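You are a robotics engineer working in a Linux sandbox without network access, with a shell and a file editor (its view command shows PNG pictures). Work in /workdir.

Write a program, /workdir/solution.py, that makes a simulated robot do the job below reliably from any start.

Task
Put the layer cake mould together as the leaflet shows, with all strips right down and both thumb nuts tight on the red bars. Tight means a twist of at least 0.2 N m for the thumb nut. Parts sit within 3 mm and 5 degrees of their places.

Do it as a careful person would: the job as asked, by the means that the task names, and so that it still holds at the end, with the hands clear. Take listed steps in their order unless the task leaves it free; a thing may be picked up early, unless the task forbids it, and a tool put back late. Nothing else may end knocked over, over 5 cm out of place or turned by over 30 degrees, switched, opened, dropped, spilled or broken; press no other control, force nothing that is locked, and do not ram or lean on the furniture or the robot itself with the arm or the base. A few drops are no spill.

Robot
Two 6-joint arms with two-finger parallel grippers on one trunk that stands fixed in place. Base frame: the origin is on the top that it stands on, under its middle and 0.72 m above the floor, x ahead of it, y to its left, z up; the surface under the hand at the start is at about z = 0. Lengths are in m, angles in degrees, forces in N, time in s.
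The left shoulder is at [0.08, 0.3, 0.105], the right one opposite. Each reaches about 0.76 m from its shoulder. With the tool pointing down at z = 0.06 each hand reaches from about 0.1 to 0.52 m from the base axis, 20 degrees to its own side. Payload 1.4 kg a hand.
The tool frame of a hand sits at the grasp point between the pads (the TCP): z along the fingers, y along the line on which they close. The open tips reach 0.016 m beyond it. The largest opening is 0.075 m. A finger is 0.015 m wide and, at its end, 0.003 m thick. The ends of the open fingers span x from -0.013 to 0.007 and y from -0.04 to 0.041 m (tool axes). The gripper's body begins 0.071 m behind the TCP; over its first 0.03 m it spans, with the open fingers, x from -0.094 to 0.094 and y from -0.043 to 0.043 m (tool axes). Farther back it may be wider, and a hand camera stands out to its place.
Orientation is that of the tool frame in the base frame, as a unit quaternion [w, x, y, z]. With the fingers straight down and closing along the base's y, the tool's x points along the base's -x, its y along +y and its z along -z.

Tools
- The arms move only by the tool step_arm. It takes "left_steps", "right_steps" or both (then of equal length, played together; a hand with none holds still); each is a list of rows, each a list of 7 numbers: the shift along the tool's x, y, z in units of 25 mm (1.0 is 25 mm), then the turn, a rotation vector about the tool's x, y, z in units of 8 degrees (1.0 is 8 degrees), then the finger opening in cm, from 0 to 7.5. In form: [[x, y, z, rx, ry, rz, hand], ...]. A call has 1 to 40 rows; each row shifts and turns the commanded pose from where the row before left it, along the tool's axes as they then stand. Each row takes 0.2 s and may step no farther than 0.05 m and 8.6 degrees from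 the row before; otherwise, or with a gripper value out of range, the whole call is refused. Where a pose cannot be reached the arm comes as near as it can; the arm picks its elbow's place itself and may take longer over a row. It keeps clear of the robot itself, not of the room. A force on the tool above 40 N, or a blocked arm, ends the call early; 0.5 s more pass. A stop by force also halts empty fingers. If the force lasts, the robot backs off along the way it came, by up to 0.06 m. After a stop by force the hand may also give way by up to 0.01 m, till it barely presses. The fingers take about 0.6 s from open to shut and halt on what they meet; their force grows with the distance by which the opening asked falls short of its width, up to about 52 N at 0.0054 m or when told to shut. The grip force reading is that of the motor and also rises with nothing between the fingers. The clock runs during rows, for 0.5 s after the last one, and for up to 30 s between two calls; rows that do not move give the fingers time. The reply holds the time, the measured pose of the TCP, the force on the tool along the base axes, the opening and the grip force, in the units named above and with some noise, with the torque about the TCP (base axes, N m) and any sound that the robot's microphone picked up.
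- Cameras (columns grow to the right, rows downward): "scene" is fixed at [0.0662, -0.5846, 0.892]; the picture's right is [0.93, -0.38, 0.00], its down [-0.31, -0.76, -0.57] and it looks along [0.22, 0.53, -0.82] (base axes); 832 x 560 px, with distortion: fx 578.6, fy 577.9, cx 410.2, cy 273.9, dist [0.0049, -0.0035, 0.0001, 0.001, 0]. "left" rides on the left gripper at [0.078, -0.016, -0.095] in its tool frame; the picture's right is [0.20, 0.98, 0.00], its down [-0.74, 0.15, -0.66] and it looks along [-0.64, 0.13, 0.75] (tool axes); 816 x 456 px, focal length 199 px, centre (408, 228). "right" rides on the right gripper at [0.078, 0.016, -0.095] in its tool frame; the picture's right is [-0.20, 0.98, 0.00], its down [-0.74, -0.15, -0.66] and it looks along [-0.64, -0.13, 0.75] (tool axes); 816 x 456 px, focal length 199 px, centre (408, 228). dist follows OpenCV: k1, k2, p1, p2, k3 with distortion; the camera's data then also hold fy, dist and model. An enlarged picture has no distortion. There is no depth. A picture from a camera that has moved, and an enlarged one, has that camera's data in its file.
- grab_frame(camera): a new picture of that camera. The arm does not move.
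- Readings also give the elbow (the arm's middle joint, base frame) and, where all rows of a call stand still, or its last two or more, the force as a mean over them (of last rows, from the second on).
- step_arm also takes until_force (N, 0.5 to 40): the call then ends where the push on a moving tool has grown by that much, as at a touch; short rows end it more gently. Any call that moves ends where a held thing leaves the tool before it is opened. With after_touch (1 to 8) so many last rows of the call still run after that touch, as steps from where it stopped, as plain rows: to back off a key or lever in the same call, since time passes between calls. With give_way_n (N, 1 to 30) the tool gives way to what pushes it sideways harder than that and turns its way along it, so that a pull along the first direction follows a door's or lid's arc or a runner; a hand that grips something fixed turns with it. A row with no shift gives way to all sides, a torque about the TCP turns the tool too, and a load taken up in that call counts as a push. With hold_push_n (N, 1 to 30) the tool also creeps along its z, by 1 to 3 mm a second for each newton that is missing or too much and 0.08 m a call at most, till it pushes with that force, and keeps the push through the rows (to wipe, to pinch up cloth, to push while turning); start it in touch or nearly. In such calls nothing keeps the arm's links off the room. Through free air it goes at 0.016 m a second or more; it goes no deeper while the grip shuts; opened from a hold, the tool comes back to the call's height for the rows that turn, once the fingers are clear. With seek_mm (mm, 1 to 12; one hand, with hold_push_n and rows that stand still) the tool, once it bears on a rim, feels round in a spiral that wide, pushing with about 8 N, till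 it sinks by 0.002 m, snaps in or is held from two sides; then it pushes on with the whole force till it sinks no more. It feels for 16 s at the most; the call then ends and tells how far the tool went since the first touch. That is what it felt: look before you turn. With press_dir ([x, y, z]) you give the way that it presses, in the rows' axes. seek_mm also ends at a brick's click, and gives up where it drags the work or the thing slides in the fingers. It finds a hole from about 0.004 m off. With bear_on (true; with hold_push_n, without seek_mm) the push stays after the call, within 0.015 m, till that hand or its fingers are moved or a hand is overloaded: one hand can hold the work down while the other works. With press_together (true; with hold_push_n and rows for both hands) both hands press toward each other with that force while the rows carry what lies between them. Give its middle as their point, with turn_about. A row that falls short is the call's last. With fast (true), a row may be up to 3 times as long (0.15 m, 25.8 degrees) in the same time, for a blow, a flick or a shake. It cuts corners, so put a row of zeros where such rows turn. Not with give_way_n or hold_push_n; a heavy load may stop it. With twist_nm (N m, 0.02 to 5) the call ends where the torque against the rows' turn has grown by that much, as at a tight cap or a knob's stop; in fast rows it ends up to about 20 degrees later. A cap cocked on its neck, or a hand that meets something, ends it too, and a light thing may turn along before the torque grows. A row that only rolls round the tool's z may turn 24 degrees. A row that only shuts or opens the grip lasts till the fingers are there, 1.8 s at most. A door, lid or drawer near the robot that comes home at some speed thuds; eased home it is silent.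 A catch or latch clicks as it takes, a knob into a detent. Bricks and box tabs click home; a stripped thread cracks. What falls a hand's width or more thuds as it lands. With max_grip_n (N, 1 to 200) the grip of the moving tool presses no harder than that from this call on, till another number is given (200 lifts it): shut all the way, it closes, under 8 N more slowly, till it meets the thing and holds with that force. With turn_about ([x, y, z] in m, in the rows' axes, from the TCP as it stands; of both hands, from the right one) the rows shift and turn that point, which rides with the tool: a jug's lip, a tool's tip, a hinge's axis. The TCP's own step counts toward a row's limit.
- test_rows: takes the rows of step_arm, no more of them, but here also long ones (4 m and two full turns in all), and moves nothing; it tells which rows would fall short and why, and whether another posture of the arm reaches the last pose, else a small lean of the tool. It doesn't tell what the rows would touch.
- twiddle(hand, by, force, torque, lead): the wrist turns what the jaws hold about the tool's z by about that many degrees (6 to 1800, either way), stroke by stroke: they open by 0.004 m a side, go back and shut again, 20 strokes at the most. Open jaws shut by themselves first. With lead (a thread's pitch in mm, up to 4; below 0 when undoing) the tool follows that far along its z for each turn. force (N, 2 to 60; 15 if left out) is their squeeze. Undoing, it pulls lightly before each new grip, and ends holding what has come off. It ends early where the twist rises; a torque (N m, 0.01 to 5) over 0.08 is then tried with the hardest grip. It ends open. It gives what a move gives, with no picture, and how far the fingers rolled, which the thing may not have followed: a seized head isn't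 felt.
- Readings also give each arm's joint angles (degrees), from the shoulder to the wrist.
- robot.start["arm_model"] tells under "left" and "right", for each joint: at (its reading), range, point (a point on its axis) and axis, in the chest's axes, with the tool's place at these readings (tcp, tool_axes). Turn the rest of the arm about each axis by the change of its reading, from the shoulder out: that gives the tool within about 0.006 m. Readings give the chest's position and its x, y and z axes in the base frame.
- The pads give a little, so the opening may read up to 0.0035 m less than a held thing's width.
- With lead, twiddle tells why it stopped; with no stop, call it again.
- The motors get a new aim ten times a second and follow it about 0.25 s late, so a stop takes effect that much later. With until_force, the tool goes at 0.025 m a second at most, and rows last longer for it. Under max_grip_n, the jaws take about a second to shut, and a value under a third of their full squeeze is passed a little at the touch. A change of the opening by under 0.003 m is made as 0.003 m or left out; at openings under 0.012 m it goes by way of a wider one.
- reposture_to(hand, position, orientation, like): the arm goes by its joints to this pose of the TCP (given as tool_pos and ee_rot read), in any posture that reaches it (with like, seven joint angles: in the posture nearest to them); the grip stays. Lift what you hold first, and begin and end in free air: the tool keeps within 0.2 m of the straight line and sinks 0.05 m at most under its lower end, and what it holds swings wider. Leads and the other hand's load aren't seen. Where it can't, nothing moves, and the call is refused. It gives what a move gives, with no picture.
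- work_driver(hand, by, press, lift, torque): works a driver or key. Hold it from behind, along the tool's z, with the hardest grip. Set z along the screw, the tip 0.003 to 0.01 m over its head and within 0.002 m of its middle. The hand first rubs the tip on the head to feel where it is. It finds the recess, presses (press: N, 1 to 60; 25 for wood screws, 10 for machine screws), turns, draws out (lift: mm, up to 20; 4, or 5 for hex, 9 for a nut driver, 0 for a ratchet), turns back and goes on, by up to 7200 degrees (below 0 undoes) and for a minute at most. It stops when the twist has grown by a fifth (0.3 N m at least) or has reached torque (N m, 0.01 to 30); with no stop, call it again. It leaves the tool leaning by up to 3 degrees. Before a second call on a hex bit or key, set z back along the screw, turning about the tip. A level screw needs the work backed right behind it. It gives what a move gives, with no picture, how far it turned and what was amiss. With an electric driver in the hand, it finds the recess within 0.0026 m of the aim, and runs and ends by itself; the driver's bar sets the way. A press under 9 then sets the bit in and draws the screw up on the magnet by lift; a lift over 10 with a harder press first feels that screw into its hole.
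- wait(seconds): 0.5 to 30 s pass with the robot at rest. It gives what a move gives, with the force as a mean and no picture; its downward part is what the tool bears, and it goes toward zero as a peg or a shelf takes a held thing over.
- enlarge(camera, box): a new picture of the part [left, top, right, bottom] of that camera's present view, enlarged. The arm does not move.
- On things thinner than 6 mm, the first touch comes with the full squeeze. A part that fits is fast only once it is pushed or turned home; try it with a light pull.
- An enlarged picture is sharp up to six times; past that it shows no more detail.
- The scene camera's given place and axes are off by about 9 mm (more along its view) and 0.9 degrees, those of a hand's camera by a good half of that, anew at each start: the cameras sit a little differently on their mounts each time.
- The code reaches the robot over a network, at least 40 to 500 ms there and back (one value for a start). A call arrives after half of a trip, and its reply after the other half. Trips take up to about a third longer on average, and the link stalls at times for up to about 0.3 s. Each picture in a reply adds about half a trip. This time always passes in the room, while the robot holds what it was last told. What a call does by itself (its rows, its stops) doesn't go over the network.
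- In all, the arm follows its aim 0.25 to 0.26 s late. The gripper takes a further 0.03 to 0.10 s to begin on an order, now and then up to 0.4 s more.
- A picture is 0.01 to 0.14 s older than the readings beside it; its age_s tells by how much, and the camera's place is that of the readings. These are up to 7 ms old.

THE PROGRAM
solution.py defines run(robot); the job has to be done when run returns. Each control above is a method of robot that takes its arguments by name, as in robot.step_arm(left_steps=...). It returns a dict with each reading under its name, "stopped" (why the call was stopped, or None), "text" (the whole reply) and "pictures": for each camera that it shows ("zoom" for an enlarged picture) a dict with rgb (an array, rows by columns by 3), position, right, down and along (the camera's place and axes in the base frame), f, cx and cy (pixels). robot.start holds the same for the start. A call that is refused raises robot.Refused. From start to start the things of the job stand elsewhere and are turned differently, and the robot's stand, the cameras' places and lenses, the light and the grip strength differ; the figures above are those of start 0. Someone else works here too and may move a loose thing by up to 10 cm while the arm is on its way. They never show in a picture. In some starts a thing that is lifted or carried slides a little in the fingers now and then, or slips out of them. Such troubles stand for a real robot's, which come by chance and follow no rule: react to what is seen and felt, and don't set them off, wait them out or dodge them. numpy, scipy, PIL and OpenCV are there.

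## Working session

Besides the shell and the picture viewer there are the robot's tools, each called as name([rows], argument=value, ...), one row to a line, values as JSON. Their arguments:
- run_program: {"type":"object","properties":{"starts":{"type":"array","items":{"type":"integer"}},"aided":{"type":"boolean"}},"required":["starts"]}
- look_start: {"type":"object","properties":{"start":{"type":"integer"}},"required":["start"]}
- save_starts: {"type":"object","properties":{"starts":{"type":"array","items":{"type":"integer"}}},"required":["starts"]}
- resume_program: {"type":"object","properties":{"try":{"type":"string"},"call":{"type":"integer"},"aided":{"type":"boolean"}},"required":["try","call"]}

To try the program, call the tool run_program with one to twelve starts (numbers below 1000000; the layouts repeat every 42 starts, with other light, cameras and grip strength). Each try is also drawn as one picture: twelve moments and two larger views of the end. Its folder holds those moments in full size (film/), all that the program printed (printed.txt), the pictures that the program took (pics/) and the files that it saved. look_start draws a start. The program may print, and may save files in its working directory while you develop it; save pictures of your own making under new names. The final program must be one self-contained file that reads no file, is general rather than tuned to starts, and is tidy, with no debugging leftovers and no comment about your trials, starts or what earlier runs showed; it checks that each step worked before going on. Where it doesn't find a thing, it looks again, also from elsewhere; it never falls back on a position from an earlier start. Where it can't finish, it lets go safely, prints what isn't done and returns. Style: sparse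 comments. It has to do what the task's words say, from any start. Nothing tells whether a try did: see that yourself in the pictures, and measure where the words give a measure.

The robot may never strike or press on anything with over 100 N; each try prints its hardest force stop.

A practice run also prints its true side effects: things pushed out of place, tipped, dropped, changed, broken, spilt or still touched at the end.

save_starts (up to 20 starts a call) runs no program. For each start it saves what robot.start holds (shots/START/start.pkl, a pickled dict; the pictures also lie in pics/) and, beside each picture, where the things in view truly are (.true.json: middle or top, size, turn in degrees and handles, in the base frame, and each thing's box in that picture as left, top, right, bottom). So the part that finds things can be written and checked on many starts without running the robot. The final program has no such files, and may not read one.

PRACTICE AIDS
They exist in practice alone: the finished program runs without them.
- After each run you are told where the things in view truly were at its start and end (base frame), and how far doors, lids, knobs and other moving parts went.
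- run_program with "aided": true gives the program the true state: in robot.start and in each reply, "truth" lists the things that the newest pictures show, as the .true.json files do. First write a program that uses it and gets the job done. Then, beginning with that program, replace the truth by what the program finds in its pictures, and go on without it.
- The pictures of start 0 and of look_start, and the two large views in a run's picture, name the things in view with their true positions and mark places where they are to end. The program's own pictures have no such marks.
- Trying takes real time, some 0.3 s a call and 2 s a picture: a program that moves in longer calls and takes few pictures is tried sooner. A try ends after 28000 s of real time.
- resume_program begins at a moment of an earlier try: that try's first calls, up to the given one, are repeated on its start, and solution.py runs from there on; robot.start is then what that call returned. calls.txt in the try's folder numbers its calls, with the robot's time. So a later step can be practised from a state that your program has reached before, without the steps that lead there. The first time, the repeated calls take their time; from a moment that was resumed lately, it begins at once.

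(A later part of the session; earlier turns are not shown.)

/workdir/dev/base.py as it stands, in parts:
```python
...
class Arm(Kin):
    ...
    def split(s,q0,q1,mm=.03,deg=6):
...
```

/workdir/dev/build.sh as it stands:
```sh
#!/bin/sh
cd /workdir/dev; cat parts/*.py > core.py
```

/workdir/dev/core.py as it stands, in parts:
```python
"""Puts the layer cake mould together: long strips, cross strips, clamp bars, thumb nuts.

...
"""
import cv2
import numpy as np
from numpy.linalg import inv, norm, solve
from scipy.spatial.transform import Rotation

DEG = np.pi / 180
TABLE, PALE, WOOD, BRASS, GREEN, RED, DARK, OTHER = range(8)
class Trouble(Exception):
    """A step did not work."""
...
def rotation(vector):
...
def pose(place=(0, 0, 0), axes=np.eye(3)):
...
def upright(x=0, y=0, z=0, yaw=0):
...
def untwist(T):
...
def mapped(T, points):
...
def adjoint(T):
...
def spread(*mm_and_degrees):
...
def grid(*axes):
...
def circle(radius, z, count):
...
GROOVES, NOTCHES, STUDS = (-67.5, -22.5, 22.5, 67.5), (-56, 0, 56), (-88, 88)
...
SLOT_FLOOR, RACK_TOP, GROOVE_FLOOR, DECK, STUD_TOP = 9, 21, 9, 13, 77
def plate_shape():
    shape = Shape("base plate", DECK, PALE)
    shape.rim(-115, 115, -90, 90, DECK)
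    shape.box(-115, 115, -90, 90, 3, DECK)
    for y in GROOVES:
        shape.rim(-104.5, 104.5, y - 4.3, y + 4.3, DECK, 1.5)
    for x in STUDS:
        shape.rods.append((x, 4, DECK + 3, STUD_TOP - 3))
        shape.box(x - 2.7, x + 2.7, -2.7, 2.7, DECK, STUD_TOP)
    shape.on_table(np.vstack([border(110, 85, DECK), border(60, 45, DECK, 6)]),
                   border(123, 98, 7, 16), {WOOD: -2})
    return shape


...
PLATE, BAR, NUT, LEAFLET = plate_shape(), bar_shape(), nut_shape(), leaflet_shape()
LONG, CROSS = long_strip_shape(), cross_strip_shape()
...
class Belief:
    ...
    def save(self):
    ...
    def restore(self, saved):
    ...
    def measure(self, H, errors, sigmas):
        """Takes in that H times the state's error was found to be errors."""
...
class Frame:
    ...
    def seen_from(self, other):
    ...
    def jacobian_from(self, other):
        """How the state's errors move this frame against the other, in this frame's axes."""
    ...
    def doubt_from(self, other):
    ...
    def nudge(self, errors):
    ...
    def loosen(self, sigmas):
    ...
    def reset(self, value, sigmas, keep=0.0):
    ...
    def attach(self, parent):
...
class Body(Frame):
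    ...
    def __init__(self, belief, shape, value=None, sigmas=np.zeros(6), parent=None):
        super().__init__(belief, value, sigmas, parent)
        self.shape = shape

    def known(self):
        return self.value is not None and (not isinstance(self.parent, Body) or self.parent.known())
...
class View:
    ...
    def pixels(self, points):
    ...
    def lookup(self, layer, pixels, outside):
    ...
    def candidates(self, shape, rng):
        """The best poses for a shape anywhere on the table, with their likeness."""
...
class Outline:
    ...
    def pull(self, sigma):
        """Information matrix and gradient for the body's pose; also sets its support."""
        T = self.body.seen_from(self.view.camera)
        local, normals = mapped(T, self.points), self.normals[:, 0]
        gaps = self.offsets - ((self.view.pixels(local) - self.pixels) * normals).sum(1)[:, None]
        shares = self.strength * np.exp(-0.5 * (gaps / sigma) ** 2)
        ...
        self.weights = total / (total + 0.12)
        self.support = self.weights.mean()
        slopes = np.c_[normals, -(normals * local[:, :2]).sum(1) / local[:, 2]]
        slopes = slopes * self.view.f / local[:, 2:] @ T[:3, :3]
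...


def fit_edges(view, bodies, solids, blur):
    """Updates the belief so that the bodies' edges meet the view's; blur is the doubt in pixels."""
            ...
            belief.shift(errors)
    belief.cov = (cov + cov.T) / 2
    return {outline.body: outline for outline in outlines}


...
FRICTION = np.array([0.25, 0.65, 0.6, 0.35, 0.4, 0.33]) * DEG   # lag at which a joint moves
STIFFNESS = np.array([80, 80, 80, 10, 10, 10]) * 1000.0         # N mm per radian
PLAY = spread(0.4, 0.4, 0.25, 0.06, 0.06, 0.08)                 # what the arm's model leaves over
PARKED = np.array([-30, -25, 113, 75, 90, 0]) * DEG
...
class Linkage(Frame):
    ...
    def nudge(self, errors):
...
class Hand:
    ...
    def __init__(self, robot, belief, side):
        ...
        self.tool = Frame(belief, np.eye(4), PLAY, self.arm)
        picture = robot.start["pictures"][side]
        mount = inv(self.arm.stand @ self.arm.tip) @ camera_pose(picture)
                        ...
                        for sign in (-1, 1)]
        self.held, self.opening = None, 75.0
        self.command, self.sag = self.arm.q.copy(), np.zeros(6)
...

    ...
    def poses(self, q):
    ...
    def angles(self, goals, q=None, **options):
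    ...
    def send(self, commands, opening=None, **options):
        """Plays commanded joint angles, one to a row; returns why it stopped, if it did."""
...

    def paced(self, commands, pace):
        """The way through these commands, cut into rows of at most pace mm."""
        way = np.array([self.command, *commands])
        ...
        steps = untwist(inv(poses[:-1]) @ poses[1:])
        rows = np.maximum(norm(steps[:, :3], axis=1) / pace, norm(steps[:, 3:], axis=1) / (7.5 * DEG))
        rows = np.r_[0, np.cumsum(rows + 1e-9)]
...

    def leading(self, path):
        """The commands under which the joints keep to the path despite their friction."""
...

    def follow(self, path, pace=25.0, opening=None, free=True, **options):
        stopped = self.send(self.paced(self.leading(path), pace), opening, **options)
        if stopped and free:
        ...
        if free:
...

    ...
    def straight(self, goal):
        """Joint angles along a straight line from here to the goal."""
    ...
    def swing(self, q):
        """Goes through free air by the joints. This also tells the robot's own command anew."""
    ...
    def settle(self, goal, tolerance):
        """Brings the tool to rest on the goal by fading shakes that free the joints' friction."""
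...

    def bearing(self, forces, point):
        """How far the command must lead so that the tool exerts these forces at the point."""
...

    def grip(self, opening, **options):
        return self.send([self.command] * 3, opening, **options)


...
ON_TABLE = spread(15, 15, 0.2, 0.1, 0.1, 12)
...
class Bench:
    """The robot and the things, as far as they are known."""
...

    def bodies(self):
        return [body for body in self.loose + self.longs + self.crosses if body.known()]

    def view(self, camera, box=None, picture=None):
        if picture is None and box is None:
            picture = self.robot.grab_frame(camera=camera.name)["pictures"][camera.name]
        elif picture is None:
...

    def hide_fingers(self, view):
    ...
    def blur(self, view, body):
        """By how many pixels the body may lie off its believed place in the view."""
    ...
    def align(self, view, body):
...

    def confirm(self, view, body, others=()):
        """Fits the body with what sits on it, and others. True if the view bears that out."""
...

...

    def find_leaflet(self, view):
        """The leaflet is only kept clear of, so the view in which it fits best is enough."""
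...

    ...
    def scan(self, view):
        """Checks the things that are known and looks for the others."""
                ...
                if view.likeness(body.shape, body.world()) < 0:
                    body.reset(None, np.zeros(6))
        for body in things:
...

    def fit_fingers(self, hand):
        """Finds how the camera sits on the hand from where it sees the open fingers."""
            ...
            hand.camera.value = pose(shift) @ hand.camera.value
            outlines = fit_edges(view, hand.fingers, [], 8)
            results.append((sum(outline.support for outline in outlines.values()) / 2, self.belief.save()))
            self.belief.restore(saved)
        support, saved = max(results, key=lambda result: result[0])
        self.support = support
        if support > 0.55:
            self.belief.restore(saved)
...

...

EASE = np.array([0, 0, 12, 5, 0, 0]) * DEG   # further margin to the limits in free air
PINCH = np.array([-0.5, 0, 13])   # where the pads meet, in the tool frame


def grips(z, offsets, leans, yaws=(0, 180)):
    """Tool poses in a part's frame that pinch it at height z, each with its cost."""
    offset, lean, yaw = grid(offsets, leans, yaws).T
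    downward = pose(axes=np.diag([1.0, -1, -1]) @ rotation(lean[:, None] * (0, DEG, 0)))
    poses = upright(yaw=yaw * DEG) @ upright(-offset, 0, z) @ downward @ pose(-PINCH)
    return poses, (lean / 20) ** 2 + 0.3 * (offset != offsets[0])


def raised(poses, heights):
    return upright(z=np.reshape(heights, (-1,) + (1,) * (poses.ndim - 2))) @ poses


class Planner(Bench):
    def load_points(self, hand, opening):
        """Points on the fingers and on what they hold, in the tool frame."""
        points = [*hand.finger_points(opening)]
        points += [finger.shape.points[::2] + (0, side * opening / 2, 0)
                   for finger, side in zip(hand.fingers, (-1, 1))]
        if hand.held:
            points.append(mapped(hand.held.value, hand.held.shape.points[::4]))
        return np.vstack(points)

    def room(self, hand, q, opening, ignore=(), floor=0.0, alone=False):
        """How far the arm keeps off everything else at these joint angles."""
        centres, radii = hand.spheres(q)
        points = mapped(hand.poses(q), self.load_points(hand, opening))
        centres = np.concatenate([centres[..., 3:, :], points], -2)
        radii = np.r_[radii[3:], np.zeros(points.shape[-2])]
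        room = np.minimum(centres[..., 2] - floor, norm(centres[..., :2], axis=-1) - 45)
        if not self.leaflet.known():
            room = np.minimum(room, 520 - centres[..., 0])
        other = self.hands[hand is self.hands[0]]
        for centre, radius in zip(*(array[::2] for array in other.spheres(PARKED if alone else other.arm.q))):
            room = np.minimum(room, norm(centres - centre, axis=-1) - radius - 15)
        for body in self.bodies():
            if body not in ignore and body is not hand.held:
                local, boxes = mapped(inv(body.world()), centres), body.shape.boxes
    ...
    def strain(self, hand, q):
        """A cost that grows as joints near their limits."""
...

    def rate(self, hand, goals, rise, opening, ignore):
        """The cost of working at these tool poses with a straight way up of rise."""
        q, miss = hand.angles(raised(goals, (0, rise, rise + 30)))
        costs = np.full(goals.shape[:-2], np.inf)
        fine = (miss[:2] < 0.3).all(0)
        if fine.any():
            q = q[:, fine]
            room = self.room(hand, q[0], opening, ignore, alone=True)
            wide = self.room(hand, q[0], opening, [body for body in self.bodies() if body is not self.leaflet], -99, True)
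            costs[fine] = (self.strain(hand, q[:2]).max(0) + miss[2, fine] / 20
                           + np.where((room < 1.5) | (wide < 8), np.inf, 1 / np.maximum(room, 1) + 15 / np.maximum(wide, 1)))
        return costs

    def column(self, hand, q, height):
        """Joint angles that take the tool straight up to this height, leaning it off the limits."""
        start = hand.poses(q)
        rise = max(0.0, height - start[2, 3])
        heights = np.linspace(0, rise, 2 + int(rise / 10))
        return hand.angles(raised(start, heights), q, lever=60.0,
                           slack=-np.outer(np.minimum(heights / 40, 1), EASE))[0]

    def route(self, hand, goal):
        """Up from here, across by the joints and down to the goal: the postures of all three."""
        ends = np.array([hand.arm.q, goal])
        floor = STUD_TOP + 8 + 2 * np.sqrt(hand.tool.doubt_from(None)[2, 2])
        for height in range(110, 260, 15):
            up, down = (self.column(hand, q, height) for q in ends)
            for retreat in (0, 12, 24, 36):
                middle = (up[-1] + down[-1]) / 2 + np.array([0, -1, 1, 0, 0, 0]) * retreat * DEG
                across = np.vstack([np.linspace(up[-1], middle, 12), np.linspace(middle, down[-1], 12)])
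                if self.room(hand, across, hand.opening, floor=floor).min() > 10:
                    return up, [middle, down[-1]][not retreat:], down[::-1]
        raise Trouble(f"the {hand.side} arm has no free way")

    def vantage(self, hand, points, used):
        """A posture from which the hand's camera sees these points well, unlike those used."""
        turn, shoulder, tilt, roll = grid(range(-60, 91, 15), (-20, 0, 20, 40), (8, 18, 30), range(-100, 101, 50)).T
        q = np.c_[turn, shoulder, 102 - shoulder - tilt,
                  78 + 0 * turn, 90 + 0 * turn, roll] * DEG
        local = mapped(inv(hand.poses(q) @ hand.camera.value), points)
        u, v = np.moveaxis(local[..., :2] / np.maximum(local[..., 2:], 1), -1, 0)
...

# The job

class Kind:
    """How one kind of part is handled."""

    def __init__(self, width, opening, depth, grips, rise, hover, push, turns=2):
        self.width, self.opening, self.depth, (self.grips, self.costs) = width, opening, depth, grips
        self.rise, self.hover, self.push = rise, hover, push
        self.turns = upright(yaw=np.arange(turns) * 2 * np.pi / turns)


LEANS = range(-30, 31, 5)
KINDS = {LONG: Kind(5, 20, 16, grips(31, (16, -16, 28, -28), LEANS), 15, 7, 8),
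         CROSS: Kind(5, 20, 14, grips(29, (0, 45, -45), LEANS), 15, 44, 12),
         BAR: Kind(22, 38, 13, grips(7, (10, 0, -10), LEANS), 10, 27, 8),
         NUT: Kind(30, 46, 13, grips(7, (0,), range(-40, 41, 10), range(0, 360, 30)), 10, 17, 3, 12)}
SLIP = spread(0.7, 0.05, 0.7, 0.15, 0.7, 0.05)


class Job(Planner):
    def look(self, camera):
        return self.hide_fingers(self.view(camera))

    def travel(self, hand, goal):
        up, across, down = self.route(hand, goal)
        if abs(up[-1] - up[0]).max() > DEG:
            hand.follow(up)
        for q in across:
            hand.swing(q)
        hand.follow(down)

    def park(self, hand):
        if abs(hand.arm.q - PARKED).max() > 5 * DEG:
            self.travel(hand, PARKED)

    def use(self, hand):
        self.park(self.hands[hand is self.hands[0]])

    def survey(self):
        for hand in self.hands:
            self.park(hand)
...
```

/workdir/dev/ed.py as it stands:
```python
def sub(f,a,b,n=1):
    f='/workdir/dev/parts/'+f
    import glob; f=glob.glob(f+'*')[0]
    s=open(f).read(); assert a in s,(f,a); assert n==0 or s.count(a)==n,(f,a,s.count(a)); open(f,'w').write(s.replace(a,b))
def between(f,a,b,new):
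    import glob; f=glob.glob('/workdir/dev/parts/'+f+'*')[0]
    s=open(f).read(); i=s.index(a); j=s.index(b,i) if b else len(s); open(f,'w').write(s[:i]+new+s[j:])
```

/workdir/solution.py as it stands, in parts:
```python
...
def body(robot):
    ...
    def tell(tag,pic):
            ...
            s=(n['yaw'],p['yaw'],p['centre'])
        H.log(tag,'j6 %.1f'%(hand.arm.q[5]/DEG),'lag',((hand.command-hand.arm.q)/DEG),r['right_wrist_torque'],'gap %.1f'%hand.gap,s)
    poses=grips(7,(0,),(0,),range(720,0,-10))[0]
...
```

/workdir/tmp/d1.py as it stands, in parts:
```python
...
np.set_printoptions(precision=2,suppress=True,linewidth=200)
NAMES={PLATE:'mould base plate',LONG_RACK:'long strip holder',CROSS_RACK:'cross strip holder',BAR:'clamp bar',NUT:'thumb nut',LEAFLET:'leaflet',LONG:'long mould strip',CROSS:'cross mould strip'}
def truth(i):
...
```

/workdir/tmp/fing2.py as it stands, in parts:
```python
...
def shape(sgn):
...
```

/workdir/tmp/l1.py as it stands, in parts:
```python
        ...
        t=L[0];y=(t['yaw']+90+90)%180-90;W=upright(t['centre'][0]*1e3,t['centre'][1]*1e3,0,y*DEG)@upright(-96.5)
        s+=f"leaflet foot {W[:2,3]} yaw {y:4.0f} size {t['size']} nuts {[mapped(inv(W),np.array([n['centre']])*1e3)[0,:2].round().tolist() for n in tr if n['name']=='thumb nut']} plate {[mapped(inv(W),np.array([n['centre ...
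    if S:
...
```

```bash
cd /workdir/dev && python - <<'E'
from ed import *
# vision: support by direction, surprise
sub('d','''    belief.cov = (cov + cov.T) / 2
    return {outline.body: outline for outline in outlines}
''','''    belief.cov = (cov + cov.T) / 2
    return Fit(outlines, errors @ gradient)
''')
sub('d','''def fit_edges(''','''class Fit:
    """How well edges were met, and how unlikely the change was that it took (chi squared)."""

    def __init__(self, outlines, surprise):
        self.outlines, self.surprise = {outline.body: outline for outline in outlines}, surprise

    def support(self, body, parts=()):
        """The share of the edges that were met, lengthwise or crosswise, whichever is less."""
        outlines = [self.outlines[part] for part in (body, *parts) if part in self.outlines]
        if not outlines:
            return 0.0
        weights = np.concatenate([outline.weights for outline in outlines])
        runs = np.vstack([outline.tangents @ outline.body.seen_from(body)[:3, :3].T for outline in outlines])
        return min(weights[across].mean() for across in (abs(runs[:, :2]) < 0.8).T if across.sum() >= 7)


def fit_edges(''')
sub('d','''        self.support = self.weights.mean()
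''','')
sub('d','''"""Information matrix and gradient for the body's pose; also sets its support."""''','''"""Information matrix and gradient for the body's pose; also weighs each point."""''')
between('f','    def confirm(','    def find_leaflet(','''    def parts_on(self, body):
        return [part for part in self.bodies() if part.parent is body]

    def confirm(self, view, body, others=()):
        """Fits the body with what sits on it, and others. Gives the fit if the view bears it out."""
        saved, parts = self.belief.save(), self.parts_on(body)
        if body.parent is None and body.shape.patches and self.blur(view, body) > 5:
            self.align(view, body)
        fit = fit_edges(view, [body, *parts, *others], self.bodies(), np.clip(1.5 * self.blur(view, body), 2.5, 4))
        if fit.support(body, parts) > 0.5 and fit.surprise < 150:
            return fit
        self.belief.restore(saved)
        return None

    def refit(self, view, body, sigmas, tries=20):
        """Finds a part that has shifted on its parent by about sigmas, from several guesses."""
        body.loosen(sigmas)
        saved, best = self.belief.save(), (0.0, None)
        for guess in self.rng.normal(size=(tries, 6)) * sigmas * np.linspace(0, 1.3, tries)[:, None] ** 0.5:
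            body.nudge(guess)
            fit = fit_edges(view, [body], self.bodies(), 3)
            if fit.support(body) > best[0]:
                best = fit.support(body), self.belief.save()
            self.belief.restore(saved)
        if best[0] > 0.55:
            self.belief.restore(best[1])
        return best[0] > 0.55

    def search(self, view, body):
        """Looks for a body all over the view."""
        twins = [other.world()[:3, 3] for other in self.bodies() if other.shape is body.shape and other is not body]
        saved = self.belief.save()
        for likeness, place in view.candidates(body.shape, self.rng):
            if likeness > 1.2 and all(norm(place[:2, 3] - twin[:2]) > 22 for twin in twins):
                if place[:3, 0] @ body.last[:3, 0] < 0:
                    place = place @ upright(yaw=np.pi)
                body.reset(place, ON_TABLE)
                # Where it lies depends on where the camera really is.
                errors = body.doubt_from(view.camera).diagonal()[:2]
                body.loosen(np.r_[np.sqrt(errors), 0, 0, 0, 0])
                self.belief.measure(body.jacobian_from(view.camera)[:2], np.zeros(2), (10, 10))
                if self.confirm(view, body) and view.likeness(body.shape, body.world()) > 1:
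                    return True
                self.belief.restore(saved)
        return False

''')
sub('f','''                    body.reset(None, np.zeros(6))''','''                    body.forget()''')
sub('f','''            outlines = fit_edges(view, hand.fingers, [], 8)
            results.append((sum(outline.support for outline in outlines.values()) / 2, self.belief.save()))''','''            outlines = fit_edges(view, hand.fingers, [], 8).outlines.values()
            results.append((sum(outline.weights.mean() for outline in outlines) / 2, self.belief.save()))''')
sub('f','''        self.support = support
''','')
sub('c','''        self.shape = shape

''','''        self.shape, self.last = shape, upright(300)

    def forget(self):
        self.last, self.parent = self.world(), None
        self.reset(None, np.zeros(6))

''')
sub('e','''        return self.send([self.command] * 3, opening, **options)''','''        self.send([self.command] * 2, opening)''')
sub('e','def grip(self, opening, **options):','def grip(self, opening):')
between('e','    def bearing(','    def grip(','''    def relax(self):
        self.send([self.arm.q + self.sag] * 2)

''')
sub('e','STIFFNESS = np.array([80, 80, 80, 10, 10, 10]) * 1000.0         # N mm per radian\n','')

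between('g','EASE = ','class Planner','''EASE = np.array([0, 0, 12, 5, 0, 0]) * DEG   # further margin to the limits in free air
PINCH = np.array([-0.5, 0, 13])              # where the pads meet, in the tool frame


def grip_pose(z, offset, lean):
    """The tool's pose in a part's frame that pinches it at height z."""
    downward = np.diag([1.0, -1, -1]) @ rotation(np.multiply.outer(lean, (0, DEG, 0)))
    return upright(-offset, 0, z) @ pose(axes=downward) @ pose(-PINCH)


def raised(poses, heights):
    return upright(z=np.reshape(heights, (-1,) + (1,) * (poses.ndim - 2))) @ poses


class Kind:
    """How one kind of part is gripped, how far it is lifted out and from where it is lowered."""

    def __init__(self, width, opening, z, offsets, rise, hover, turns=2):
        self.width, self.opening, self.z, self.rise, self.hover = width, opening, z, rise, hover
        offset, lean = grid(offsets, range(-35, 36, 5)).T
        self.grips, self.costs = grip_pose(z, offset, lean), (lean / 20) ** 2 + 0.3 * (offset != offsets[0])
        self.turns = upright(yaw=np.arange(turns) * 2 * np.pi / turns)


KINDS = {LONG: Kind(5, 20, 31, (16, -16, 28, -28), 15, 7),
         CROSS: Kind(5, 20, 29, (0, 45, -45), 15, 44),
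         BAR: Kind(22, 38, 7, (10, 0, -10), 10, 27),
         NUT: Kind(30, 44, 7, (0,), 10, 17, 24)}


class Place(NamedTuple):
    """Where a part can rest: on a base, or with none on the table."""
    base: Body
    value: np.ndarray

    def world(self):
        return self.base.world() @ self.value if self.base else self.value


class Move(NamedTuple):
    cost: float
    hand: Hand = None
    grip: np.ndarray = None
    place: Place = None


def cheapest(moves):
    return min(moves, key=lambda move: move.cost, default=Move(np.inf))


''')
sub('a','import cv2\n','from typing import NamedTuple\n\nimport cv2\n')
between('g','    def rate(','    def column(','''    def rate(self, hand, goals, rise, opening, ignore):
        """The cost of working at these tool poses with a straight way up of rise."""
        q, miss = hand.angles(raised(goals, (0, rise, rise + 30)))
        costs = np.full(goals.shape[:-2], np.inf)
        fine = (miss[:2] < 0.3).all(0)
        if fine.any():
            q = q[:, fine]
            room = self.room(hand, q[0], opening, ignore, alone=True)
            wide = self.room(hand, q[0], opening, set(self.bodies()) - {self.leaflet}, -99, alone=True)
            tight = np.where((room < 1.5) | (wide < 8), np.inf, 1 / np.maximum(room, 1) + 15 / np.maximum(wide, 1))
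            costs[fine] = self.strain(hand, q[:2]).max(0) + miss[2, fine] / 20 + tight
        return costs

    def transfer(self, part, source, place):
        """The easiest move of a part to a place, from the pose source or, with None, as it is held."""
        kind, moves = KINDS[part.shape], []
        ignore = [part, self.plate] if part.shape in (BAR, NUT) else [part]
        for hand in self.hands:
            if source is not None:
                grips = kind.grips
                picking = kind.costs + self.rate(hand, source @ kind.turns[:, None] @ grips,
                                                 kind.rise, kind.opening, ignore)
            elif hand.held is part:
                grips, picking = inv(part.value)[None], np.zeros((1, 1))
            else:
                continue
            held, hand.held = hand.held, None
            placing = self.rate(hand, place.world() @ kind.turns[:, None] @ grips,
                                kind.hover if place.base else kind.rise, kind.opening, ignore)
            hand.held = held
            costs = picking.min(0) + placing.min(0)
            best = costs.argmin()
            before, after = kind.turns[[picking[:, best].argmin(), placing[:, best].argmin()]]
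            moves.append(Move(costs[best], hand, before @ grips[best],
                              Place(place.base, place.value @ after @ inv(before))))
        return cheapest(moves)

    def stands(self, part):
        """Free places where a part can be set down to be gripped anew."""
        if part.shape in (LONG, CROSS):
            return [place for place in self.places[part.shape] + self.slots[part.shape]
                    if place.base.known() and self.occupant(part.shape, place) in (None, part)]
        spots = upright(*grid(range(180, 460, 35), range(-420, 421, 35)).T)
        ground = np.vstack([circle(radius, 0, 16) for radius in np.linspace(0, 25 + part.shape.boxes.max(), 6)])
        view = self.overview
        labels = view.lookup(view.label, view.pixels(mapped(inv(view.camera.world()) @ spots, ground)), OTHER)
        free = (labels == TABLE).mean(1) > 0.97
        for body in set(self.bodies()) - {part}:
            local = mapped(inv(body.world()) @ spots, ground)[..., :2]
            free &= ~((local > body.shape.boxes.min((0, 1))[:2]) & (local < body.shape.boxes.max((0, 1))[:2])).all(2).any(1)
        chosen = []
        for spot in sorted(spots[free], key=lambda spot: norm(spot[:2, 3] - (300, 0))):
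            if all(norm(spot[:2, 3] - other[:2, 3]) > 100 for other in chosen):
                chosen.append(spot)
        return [Place(None, spot @ upright(yaw=yaw * DEG)) for spot in chosen[:6]
                for yaw in ((0, 45, 90, 135) if part.shape is BAR else (0,))]

    def occupant(self, shape, place):
        return next((part for part in self.parts_on(place.base) if part.shape is shape
                     and norm(part.value[:2, 3] - place.value[:2, 3]) < 12), None)

    def plan(self, part, place):
        """The next move that gets a part to its place, by way of a stand where need be."""
        source = None if any(hand.held is part for hand in self.hands) else part.world()
        moves = [self.transfer(part, source, place)]
        if moves[0].cost > 7:
            for stand in self.stands(part):
                move = self.transfer(part, source, stand)
                if move.cost < np.inf:
                    moves.append(move._replace(cost=move.cost + 3 + self.transfer(part, stand.world(), place).cost))
        if cheapest(moves).cost == np.inf:
            raise Trouble(f"no hand can bring the {part.shape.name} to its place")
        return cheapest(moves)

    def stroke(self, nut, place):
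        """The hand and its grips on a nut, turning clockwise, that make the longest stroke."""
        best = (0, None, None)
        for hand in self.hands:
            for lean in range(-30, 31, 5):
                grips = upright(yaw=np.arange(720, 0, -10) * DEG) @ grip_pose(KINDS[NUT].z, 0, lean)
                q, miss = hand.angles(raised(place.world() @ grips, (0, 8)), slack=-EASE / 3)
                fine = (miss < 0.3).all(0)
                fine[fine] = self.room(hand, q[0, fine], KINDS[NUT].opening, self.nuts + self.bars + [self.plate],
                                       alone=True) > 8
                length = 0
                for last, good in enumerate(fine):
                    length = (length + 1) * good
                    worth = length - abs(lean) / 5 + 2 * (hand is self.active)
                    if length > 3 and worth > best[0]:
                        best = worth, hand, grips[last + 1 - length:last + 1]
        if not best[0]:
            raise Trouble("no hand can turn the thumb nut")
        return best[1:]

''')
between('g','    def route(','    def vantage(','''    def route(self, hand, goal):
        """The postures that lead straight up from here, and those across to above the goal."""
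        floor = STUD_TOP + 8 + 2 * np.sqrt(hand.tool.doubt_from(None)[2, 2])
        for height in range(110, 260, 15):
            up, end = self.column(hand, hand.arm.q, height), self.column(hand, goal, height)[-1]
            for retreat in (0, 12, 24, 36):
                middle = (up[-1] + end) / 2 + np.array([0, -1, 1, 0, 0, 0]) * retreat * DEG
                across = np.vstack([np.linspace(up[-1], middle, 12), np.linspace(middle, end, 12)])
                if self.room(hand, across, hand.opening, floor=floor).min() > 10:
                    return up, [middle, end][not retreat:]
        raise Trouble(f"the {hand.side} arm has no free way")

''')
sub('f','''
    def bodies(self):''','''        self.slots = {parts[0].shape: [Place(part.parent, part.value) for part in parts]
                      for parts in (self.longs, self.crosses)}
        self.places = {shape: [Place(self.plate, value) for value in values] for shape, values in (
            (LONG, upright(0, GROOVES, GROOVE_FLOOR)), (CROSS, upright(NOTCHES, 0, DECK, np.pi / 2)),
            (BAR, upright(STUDS, 0, 47, np.pi / 2)), (NUT, upright(STUDS, 0, 63)))}
        self.active = self.overview = None

    def bodies(self):''')
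between('h','# The job',None,'''# The job

SLIDE = spread(0.7, 0.05, 0.7, 0.15, 0.7, 0.05)   # of a part in the fingers
CREEP = spread(0.4, 0.4, 0, 0, 0, 0.15)           # of a thing on the table
SETTLING = spread(0.7, 0.7, 0.7, 1.5, 0.7, 0.5)   # of a part that is let go
PITCH, TWIST = 1.25, 0.38                         # the studs' thread; N m to tighten to


class Job(Planner):
    def look(self, camera):
        return self.hide_fingers(self.view(camera))

    def travel(self, hand, goal):
        """Takes the hand over everything to above the goal posture."""
        up, across = self.route(hand, goal)
        if abs(up[-1] - up[0]).max() > DEG:
            hand.follow(up, 25 if up[0, 2] > 55 * DEG else 8)
        for q in across:
            hand.swing(q)
        hand.follow(across[-1:])

    def descend(self, hand, goal):
        """Comes straight down to the goal pose."""
        q, miss = hand.angles(goal, hand.arm.q, slack=2 * DEG)
        if miss > 2:
            raise Trouble(f"the {hand.side} arm can't reach")
        path = self.column(hand, q, hand.tool.world()[2, 3])[::-1]
        if norm(hand.poses(path[0])[:2, 3] - hand.tool.world()[:2, 3]) > 25:
            raise Trouble("the work has moved")
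        hand.follow(path, 10)

    def park(self, hand):
        if abs(hand.arm.q - PARKED).max() > 5 * DEG:
            self.travel(hand, PARKED)

    def use(self, hand):
        self.park(self.hands[hand is self.hands[0]])
        self.active = hand

    def tour(self, hand, points, count):
        """Views of these points from as many different postures."""
        self.use(hand)
        used = []
        for _ in range(count):
            used.append(self.vantage(hand, points, used))
            self.travel(hand, used[-1])
            if not hand.calibrated and hand.gap > 70:
                hand.calibrated = self.fit_fingers(hand)
            yield self.look(hand.camera)

    def look_down(self):
        for hand in self.hands:
            self.park(hand)
        self.overview = self.look(self.scene)
        self.scan(self.overview)

    def survey(self):
        self.look_down()
        for hand in self.hands:
            hand.calibrated = self.fit_fingers(hand)
            place = self.plate.world() if self.plate.known() else self.plate.last
            for view in self.tour(hand, mapped(place, PLATE.patches[0][0]), 4):
                self.scan(view)

    def find(self, body):
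        """Looks for a thing from above, then with the hands where it was, then all over the table."""
        if not body.known():
            self.look_down()
        areas = [body.last[:3, 3] + circle(100, 0, 12), *(circle(150, 0, 12) + (400, y, 0) for y in (300, -300, 0))]
        for points in areas:
            for hand in sorted(self.hands, key=lambda hand: norm(hand.arm.stand[:3, 3] - points.mean(0))):
                if not body.known():
                    for view in self.tour(hand, points, 2):
                        self.scan(view)
        if not body.known():
            raise Trouble(f"the {body.shape.name} is not to be found")

    def check(self, hand, base):
        """Takes a picture of the base, which must be where it is thought to be, and of what is held."""
        view, held = self.look(hand.camera), [hand.held] if hand.held else []
        for part in held:
            if not hand.holds(KINDS[part.shape].width):
                raise Trouble(f"the {part.shape.name} has slipped out")
            part.loosen(SLIDE)
            if not self.confirm(view, part) and not self.refit(view, part, SLIDE * (6, 2, 6, 2, 12, 2)):
                raise Trouble(f"the {part.shape.name} can't be made out in the fingers")
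        if base is None:
            return None, view
        base.loosen(CREEP)
        fit = self.confirm(view, base)
        if not fit:
            base.loosen(ON_TABLE * (0.5, 0.5, 0, 0, 0, 0.5))
            fit = self.confirm(view, base)
        if not fit:
            base.forget()
            self.search(view, base)
            raise Trouble(f"the {base.shape.name} is not where it was")
        return fit, view

    def pick(self, hand, part, grip):
        kind, base = KINDS[part.shape], part.parent or part
        depth = part.shape.height - kind.z + 8
        self.use(hand)
        self.travel(hand, hand.angles(part.world() @ grip)[0])
        hand.opening = kind.opening
        self.check(hand, base)
        self.descend(hand, raised(part.world() @ grip, depth)[0])
        fit, _ = self.check(hand, base)
        if fit.support(part) < 0.4:
            raise Trouble(f"the {part.shape.name} is not where it was")
        hand.follow(hand.straight(part.world() @ grip), 6)
        hand.settle(part.world() @ grip, 2.0)
        hand.grip(0)
        if not hand.holds(kind.width):
            hand.grip(kind.opening)
            raise Trouble(f"the fingers missed the {part.shape.name}")
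        part.attach(hand.tool)
        hand.held = part
        part.loosen(spread(0.5, 1, 0.5, 2, 0.5, 1.5))
        rows = [1, 3, 5]
        self.belief.measure((adjoint(part.value) @ part.jacobian_from(hand.tool))[rows],
                            -untwist(part.value @ grip)[rows], (0.2, 0.7 * DEG, 0.3 * DEG))
        hand.follow(hand.straight(raised(hand.tool.world(), kind.rise)[0]), 6)

    def aim(self, hand, place, height):
        """The tool's pose that holds its part so high over the place."""
        return raised(place.world(), height)[0] @ inv(hand.held.value)

    def offset(self, part, place):
        """How the part lies against the place, in the place's axes, whichever way round it is."""
        offsets = untwist(inv(place.world()) @ part.world() @ KINDS[part.shape].turns)
        return offsets[abs(offsets[:, 5]).argmin()]

    def seated(self, part, place):
        offset = self.offset(part, place)
        return norm(offset[:2]) < 2.8 and offset[2] < (9 if part.shape is NUT else 1) and norm(offset[3:5]) < 4 * DEG

    def line_up(self, hand, place, hover):
        for _ in range(5):
            hand.settle(self.aim(hand, place, hover), 0.8)
            self.check(hand, place.base)
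            offset = self.offset(hand.held, place)
            if norm(offset[:2]) + hand.held.shape.boxes.max() / 2 * abs(offset[5]) * (hand.held.shape is not NUT) < 1:
                break

    def lower(self, hand, place):
        """Lowers the part by stages until it sinks no more under a light push."""
        height = self.offset(hand.held, place)[2]
        floor = 7 if hand.held.shape is NUT and place.base else 0
        for _ in range(8):
            goal = max(height - 16, floor - (1 if height > floor + 2 else 9))
            hand.follow(hand.straight(self.aim(hand, place, goal)), 3, free=False)
            before, height = height, self.offset(hand.held, place)[2]
            self.note("lowered", hand, hand.held, place)
            if goal < floor - 1 or height > before - 1.5:
                break
        hand.relax()

    def put(self, hand, place):
        part = hand.held
        kind = KINDS[part.shape]
        hover = kind.hover if place.base else kind.rise
        self.use(hand)
        self.travel(hand, hand.angles(self.aim(hand, place, 0))[0])
        self.check(hand, place.base)
        self.descend(hand, self.aim(hand, place, hover + 3))
        for attempt in range(5):
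            trial = Place(place.base, place.value @ upright(*circle(1.2 * (attempt > 1), 0, 3)[attempt % 3]))
            if place.base:
                self.line_up(hand, trial, hover)
            self.lower(hand, trial)
            self.check(hand, place.base)
            self.note("seen", hand, part, place)
            if not place.base or self.seated(part, place):
                return self.release(hand, place)
            hand.follow(hand.straight(self.aim(hand, place, hover + 1)), 6)
        raise Trouble(f"the {part.shape.name} does not go in")

    def release(self, hand, place):
        part = hand.held
        kind = KINDS[part.shape]
        hand.grip(kind.opening)
        part.attach(place.base)
        hand.held = None
        part.loosen(SETTLING)
        hand.follow(hand.straight(raised(hand.tool.world(), part.shape.height - kind.z + 8)[0]), 6)
        fit, view = self.check(hand, place.base or part)
        if fit.support(part) < 0.5 and not self.refit(view, part, 4 * SETTLING):
            raise Trouble(f"the {part.shape.name} did not stay")
        self.note("released", hand, part, place)

    def note(self, *arguments):
        pass

    def install(self, part, place):
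        """Moves a part until it sits in its place."""
        for _ in range(8):
            try:
                for body in (self.plate, part.parent if isinstance(part.parent, Body) else part):
                    self.find(body)
                move = self.plan(part, place)
                if not move.hand.held:
                    self.pick(move.hand, part, move.grip)
                self.put(move.hand, move.place)
                if self.seated(part, place):
                    return
            except Trouble as trouble:
                print("Once more, as", trouble)
                self.recover()
        raise Trouble(f"a {part.shape.name} is not in its place")

    def recover(self):
        for hand in self.hands:
            if hand.held and not hand.holds(KINDS[hand.held.shape].width):
                hand.held.forget()
                hand.held = None
                raise Trouble("dropped")

    def screw(self, nut, place):
        """Turns a nut down stroke by stroke until the twist twice stops the hand."""
        hand, grips = self.stroke(nut, place)
        feed = np.linspace(0, PITCH * (len(grips) - 1) / 36, len(grips))

        def path():
            height = np.clip(self.offset(nut, place)[2], 0, 8)
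            return hand.angles(upright(z=np.maximum(height - feed, 0)) @ place.world() @ grips)[0]

        self.use(hand)
        hand.opening = KINDS[NUT].opening
        self.travel(hand, path()[len(grips) // 2])
        self.check(hand, self.plate)
        self.descend(hand, raised(hand.poses(path()[len(grips) // 2]), 4)[0])
        stops = 0
        for _ in range(int(10 / feed[-1]) + 4):
            back = path()
            hand.follow(back[norm(back - hand.arm.q, axis=1).argmin()::-1], turn=15)
            nut.loosen(spread(0.1, 0.1, 1, 0.2, 0.2, 0))
            self.check(hand, self.plate)
            self.note("stroke", hand, nut, place)
            forth = path()
            hand.settle(hand.poses(forth[0]), 2.5)
            hand.grip(0)
            gripped = hand.holds(KINDS[NUT].width)
            stopped = gripped and hand.follow(forth, turn=3 if stops else 7.5, free=False, twist_nm=TWIST)
            hand.relax() if stopped else None
            hand.grip(KINDS[NUT].opening)
            stops = stops + 1 if stopped and "torque" in stopped else 0
            if stops > 1 and self.offset(nut, place)[2] < 1.5:
                hand.follow(hand.straight(raised(hand.tool.world(), 12)[0]), 6)
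                return
        raise Trouble("a thumb nut does not get tight")

    def assemble(self):
        self.survey()
        for parts in (self.longs, self.crosses, self.bars, self.nuts):
            self.stage(parts)

    def stage(self, parts):
        parts, places = list(parts), list(self.places[parts[0].shape])
        while parts:
            for body in (self.plate, *(part.parent or part for part in parts)):
                self.find(body)
            costs = np.array([[self.transfer(part, part.world(), place).cost for place in places] for part in parts])
            rows, columns = linear_sum_assignment(np.minimum(costs, 20))
            hardest = costs[rows, columns].argmax()
            part, place = parts.pop(rows[hardest]), places.pop(columns[hardest])
            self.install(part, place)
            if part.shape is NUT:
                self.screw(part, place)


''')
sub('a','from scipy.spatial','from scipy.optimize import linear_sum_assignment\nfrom scipy.spatial')
sub('e','''    def paced(self, commands, pace):
        """The way through these commands, cut into rows of at most pace mm."""''','''    def paced(self, commands, pace, turn=7.5):
        """The way through these commands, cut into rows of at most pace mm and turn degrees."""''')
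sub('e','(7.5 * DEG))','(turn * DEG))')
sub('e','''    def follow(self, path, pace=25.0, opening=None, free=True, **options):
        stopped = self.send(self.paced(self.leading(path), pace), opening, **options)''','''    def follow(self, path, pace=25.0, turn=7.5, free=True, **options):
        stopped = self.send(self.paced(self.leading(path), pace, turn), fast=turn > 8, **options)''')
sub('e','self.held, self.opening = None, 75.0','self.held, self.opening, self.calibrated = None, 75.0, False')
sub('e','''    def relax(self):''','''    def holds(self, width):
        return abs(self.gap - width + 1.5) < 2.6

    def relax(self):''')
E
./build.sh; cat > harness.py <<'E'
"""development wrapper: logs, overlays, snapshots"""
import sys,time,pickle,os,traceback,glob,builtins
sys.path.insert(0,'/workdir/dev')
import numpy as np,cv2,core
from core import *
np.set_printoptions(precision=2,suppress=True,linewidth=200)
NAMES={'base plate':'mould base plate','long strip':'long mould strip','cross strip':'cross mould strip'}
U=np.repeat([1,DEG],3)
class Tap:
    def __init__(s,robot):
        s.r=robot;s.start=robot.start;s.Refused=robot.Refused;s.n=0;s.truth=robot.start.get('truth');s.clock=0;s.pics=0;s.last=None;s.seen={}
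        s.watch(s.truth)
    def watch(s,truth):
        for t in truth or ():
            if 'mould strip' in t['name']: continue
            c=np.array(t['centre'])*1e3;old=s.seen.setdefault(t['name'],[])
            if not any(norm(c-o)<3 for o in old):
                if c[2]<15 or t['name'] not in('thumb nut','clamp bar'):
                    if len(old)>=(2 if t['name'] in('thumb nut','clamp bar') else 1): log('TRUTH moved',t['name'],c,t['yaw'],t['tilt'],'was',old[-1] if len(old)==1 else old)
                    old.append(c)
    def __getattr__(s,name):
        f=getattr(s.r,name)
        def call(**k):
            try: r=f(**k)
            except s.Refused as e: log('REFUSED',name,e);raise
            s.n+=1;s.clock=r.get('clock',s.clock);s.last=r
            if r.get('pictures'): s.pics+=1
            if r.get('truth') and r.get('pictures'): s.truth=r['truth'];s.watch(s.truth)
            extra=[l for l in r['text'].split('\n') if l.strip() and not l.startswith(('clock','left_','right_','chest','left joints allow','right joints allow','stopped'))]
            if name not in('grab_frame','enlarge') and (extra or r['stopped']): log('TEXT',name,r['stopped'],extra)
            return r
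        return call
tap=None;out=None;job=None
def log(*a): print(f'[{tap.n:4d} {tap.clock:6.1f}]',*a,file=out,flush=True)
def overlay(view,outlines,tag):
    im=cv2.resize(view.image.astype(np.uint8)[:,:,::-1],None,fx=1.5,fy=1.5,interpolation=cv2.INTER_CUBIC)
    for o in outlines.values():
        if not o.body.known(): continue
        uv=view.pixels(mapped(o.body.seen_from(view.camera),o.points))
        for p,k in zip(uv,o.weights): cv2.circle(im,tuple(np.clip(np.rint(((p+.5)*1.5-.5)*4),-1e5,1e5).astype(int).tolist()),3,(0,255,255) if k>.4 else (255,0,255),-1,cv2.LINE_AA,2)
    cs,_=cv2.findContours(view.hidden,cv2.RETR_LIST,cv2.CHAIN_APPROX_SIMPLE);cv2.drawContours(im,[(c*1.5).astype(np.int32) for c in cs],-1,(255,128,0),1)
    cv2.imwrite(f'o{tap.n:04d}_{tag}.jpg',im,[1,80])
def truth_of(body):
    if not tap.truth: return None
    c=mapped(body.world(),np.array([[0,0,body.shape.boxes[:,1,2].max()/2]]))[0]
    ts=[t for t in tap.truth if t['name']==NAMES.get(body.shape.name,body.shape.name)]
    return min(ts,key=lambda t:norm(np.array(t['centre'])*1e3-c)) if ts else None
def patch():
    fe=core.fit_edges
    def fit_edges(view,bodies,solids,blur):
        r=fe(view,bodies,solids,blur);fit_edges.last=(view,r,blur);return r
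    core.fit_edges=fit_edges
    cf=Bench.confirm
    def confirm(self,view,body,*a,**k):
        W=body.value;b=self.blur(view,body);ok=cf(self,view,body,*a,**k);_,r,blur=fit_edges.last
        log('  confirm' if ok else '  CONFIRM-NOT',view.camera.name,body.shape.name,'blur %.1f'%b,'sup %.2f chi %.0f'%(r.support(body,self.parts_on(body)),r.surprise),'moved',untwist(inv(W)@body.value)/U,' '.join('%s%.2f/%d'%(o.body.shape.name[0],r.support(o.body),len(o.points)) for o in r.outlines.values()))
        if not ok or not isinstance(body.parent,Frame): overlay(view,r.outlines,body.shape.name.replace(' ','')[:9])
        return ok
    Bench.confirm=confirm
    def wrap(cls,name,after=None,before=None):
        f=getattr(cls,name)
        def g(self,*a,**k):
            if before: before(self,*a,**k)
            r=f(self,*a,**k)
            if after: after(self,r,*a,**k)
            return r
        setattr(cls,name,g)
    wrap(Bench,'fit_fingers',lambda j,ok,h:log('fingers',h.side,ok,untwist(h.camera.value@inv(h.camera.nominal))/U))
    wrap(Bench,'refit',lambda j,ok,v,b,*a,**k:log('REFIT',b.shape.name,ok,untwist(b.value)/U))
    wrap(Hand,'swing',lambda h,r,q:log('  swing',h.side,q/DEG,'miss',(q-h.arm.q)/DEG,'sag',h.sag/DEG))
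    wrap(Hand,'follow',lambda h,r,p,*a,**k:log('  follow',h.side,'miss',(p[-1]-h.arm.q)/DEG,untwist(inv(h.poses(p[-1]))@h.tool.world())/U,'F',h.force,'gap %.1f'%h.gap))
    wrap(Hand,'settle',lambda h,r,g,*a,**k:log('  settle',h.side,untwist(inv(g)@h.tool.world())/U))
    wrap(Hand,'grip',lambda h,r,o,*a,**k:log('  grip',h.side,o,'gap %.1f'%h.gap,tap.last[h.side+'_grip_force']))
    wrap(Job,'plan',lambda j,r,p,*a,**k:log('plan',p.shape.name,'%.2f'%r.cost,r.hand.side,'lean %.0f'%(np.arcsin(np.hypot(*r.grip[:2,2]))/DEG),r.grip[:3,3],'to',r.place.base and r.place.base.shape.name,r.place.value[:3,3]))
    wrap(Job,'stroke',lambda j,r,*a:log('plan stroke',r[0].side,len(r[1]),'lean %.0f'%(np.arcsin(np.hypot(*r[1][0,:2,2]))/DEG)))
    wrap(Job,'survey',lambda j,r:report(j))
    for n in('install','screw','recover'): wrap(Job,n,None,lambda j,*a,n=n:snapshot(j,n,a))
    def note(self,tag,hand,part,place):
        t=truth_of(part) if tag!='lowered' else None
        log(tag,part.shape.name,'off',self.offset(part,place)/U,'F',hand.force,'gap %.1f'%hand.gap,*(('truth',t['centre'],t['yaw'],t['tilt'],t['foot_top_z']) if t else ()))
    Job.note=note
    wrap(Job,'check',lambda j,r,h,b:h.held and log('  held',untwist(inv(pose(axes=np.diag([1.,-1,-1])))@h.held.value)/U))
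    def pr(*a): log('PRINT',*a);builtins.print(f'[{tap.n}]',*a)
    core.print=pr
class SP(pickle.Pickler):
    def persistent_id(s,o):
        if isinstance(o,Tap): return 'tap'
        if isinstance(o,Shape) and o.name!='finger': return o.name
class SU(pickle.Unpickler):
    def persistent_load(s,n):
        return tap if n=='tap' else next(v for v in vars(core).values() if isinstance(v,Shape) and v.name==n)
def snapshot(job,tag='',args=()):
    job.args=args
    with open(f'state{tap.n:04d}.pkl','wb') as f: SP(f).dump(job)
    log('SNAPSHOT',tag)
def load(path): return SU(open(path,'rb')).load()
def report(job):
    for b in job.loose:
        if b.known():
            W=b.world();t=truth_of(b);log('at',b.shape.name,W[:3,3],'yaw %.1f'%(np.arctan2(W[1,0],W[0,0])/DEG),'truth',t and (t['centre'],t['yaw']))
        else: log('UNKNOWN',b.shape.name)
    for h in job.hands: log(h.side,'offsets',h.arm.value/DEG,'base',untwist(inv(h.arm.stand)@h.arm.parent.value)/U,'mount',untwist(h.camera.value@inv(h.camera.nominal))/U)
def start(robot,body,n=0):
    global tap,out
    out=open('log.txt','w');tap=type('T',(),dict(n=0,clock=0));tap=Tap(robot);tap.n=n;patch();t0=time.time()
    try: body(tap)
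    except Exception: log('EXCEPTION',traceback.format_exc());print(traceback.format_exc()[-200:])
    print('calls',tap.n,'pics',tap.pics,'clock',tap.clock,'real %.0f cpu %.0f'%(time.time()-t0,time.process_time()))
E
cat ../tmp/p1.py
```

```text
from d1 import *
def world(i,rng=None):
    r=R();r.start=pickle.load(open(f'/workdir/shots/{i}/start.pkl','rb'));B=Planner(r);tr=truth(i)
    for sh in (PLATE,LONG_RACK,CROSS_RACK,BAR,NUT,LEAFLET):
        for b,t in zip([b for b in B.loose if b.shape is sh],[t for t in tr if t['name']==NAMES[sh]]):
            b.value=upright(t['centre'][0]*1e3,t['centre'][1]*1e3,0,t['yaw']*DEG)
            if sh is LEAFLET: b.value=upright(t['centre'][0]*1e3,t['centre'][1]*1e3,0,((t['yaw']+180)%180-90)*DEG)@upright(-96.5)
    if not B.leaflet.known(): B.leaflet.value=upright(600,B.plate.value[1,3])
    for h in B.hands:
        h.arm.q=PARKED+[-35*DEG,0,0,0,0,0]
        if rng: h.arm.value=np.r_[rng.normal(size=6)*[2,1.2,1.5,3,.5,3],np.zeros(6)]*DEG
    return B
if __name__=='__main__':
  for i in range(42):
    B=world(i);s=f'{i:2d} ';t0=time.time();P=B.plate.world();flips=upright(yaw=np.array([0,np.pi]))
    leans=range(-30,31,5)
    jobs=[(p,upright(0,y,GROOVE_FLOOR),grips(31,(16,-16,28,-28),leans),15,8,18) for p,y in zip(B.longs,GROOVES)]
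    jobs+=[(p,upright(x,0,14,np.pi/2),grips(29,(0,45,-45),leans),15,45,18) for p,x in zip(B.crosses,NOTCHES)]
    jobs+=[(p,upright(x,0,48,np.pi/2),grips(6,(10,0,-10),leans),10,28,36) for p,x in zip(B.bars,STUDS)]
    jobs+=[(p,upright(x,0,64),grips(6,(0,),range(-40,41,10),range(0,360,30)),10,18,44) for p,x in zip(B.nuts,STUDS)]
    for part,T,(G,c),lift,hover,op in jobs:
        if not part.known(): s+='|   ?      ';continue
        best=(np.inf,'-',0,0,0)
        tg=P@T@(flips if part.shape is not NUT else upright(yaw=np.arange(12)*30*DEG));info=''
        for h in B.hands:
            a=B.rate(h,part.world()@G,lift,op,[part]);b=B.rate(h,tg[:,None]@G,hover,op,[part]+([B.plate] if part.shape in(NUT,BAR) else [])).min(0);k=(a+b+c).argmin();info+='%d%d '%(np.isfinite(a).any(),np.isfinite(b).any())
            if (a+b+c)[k]<best[0]: best=((a+b+c)[k],h.side[0],np.arcsin(G[k][2,0])/DEG)
        s+='|%4.1f %s %3.0f'%best[:3] if best[1]!='-' else '|** '+info+'*'
        part.value=T;part.parent=B.plate
    print(s,'%.0f'%(time.time()-t0),flush=True)
```

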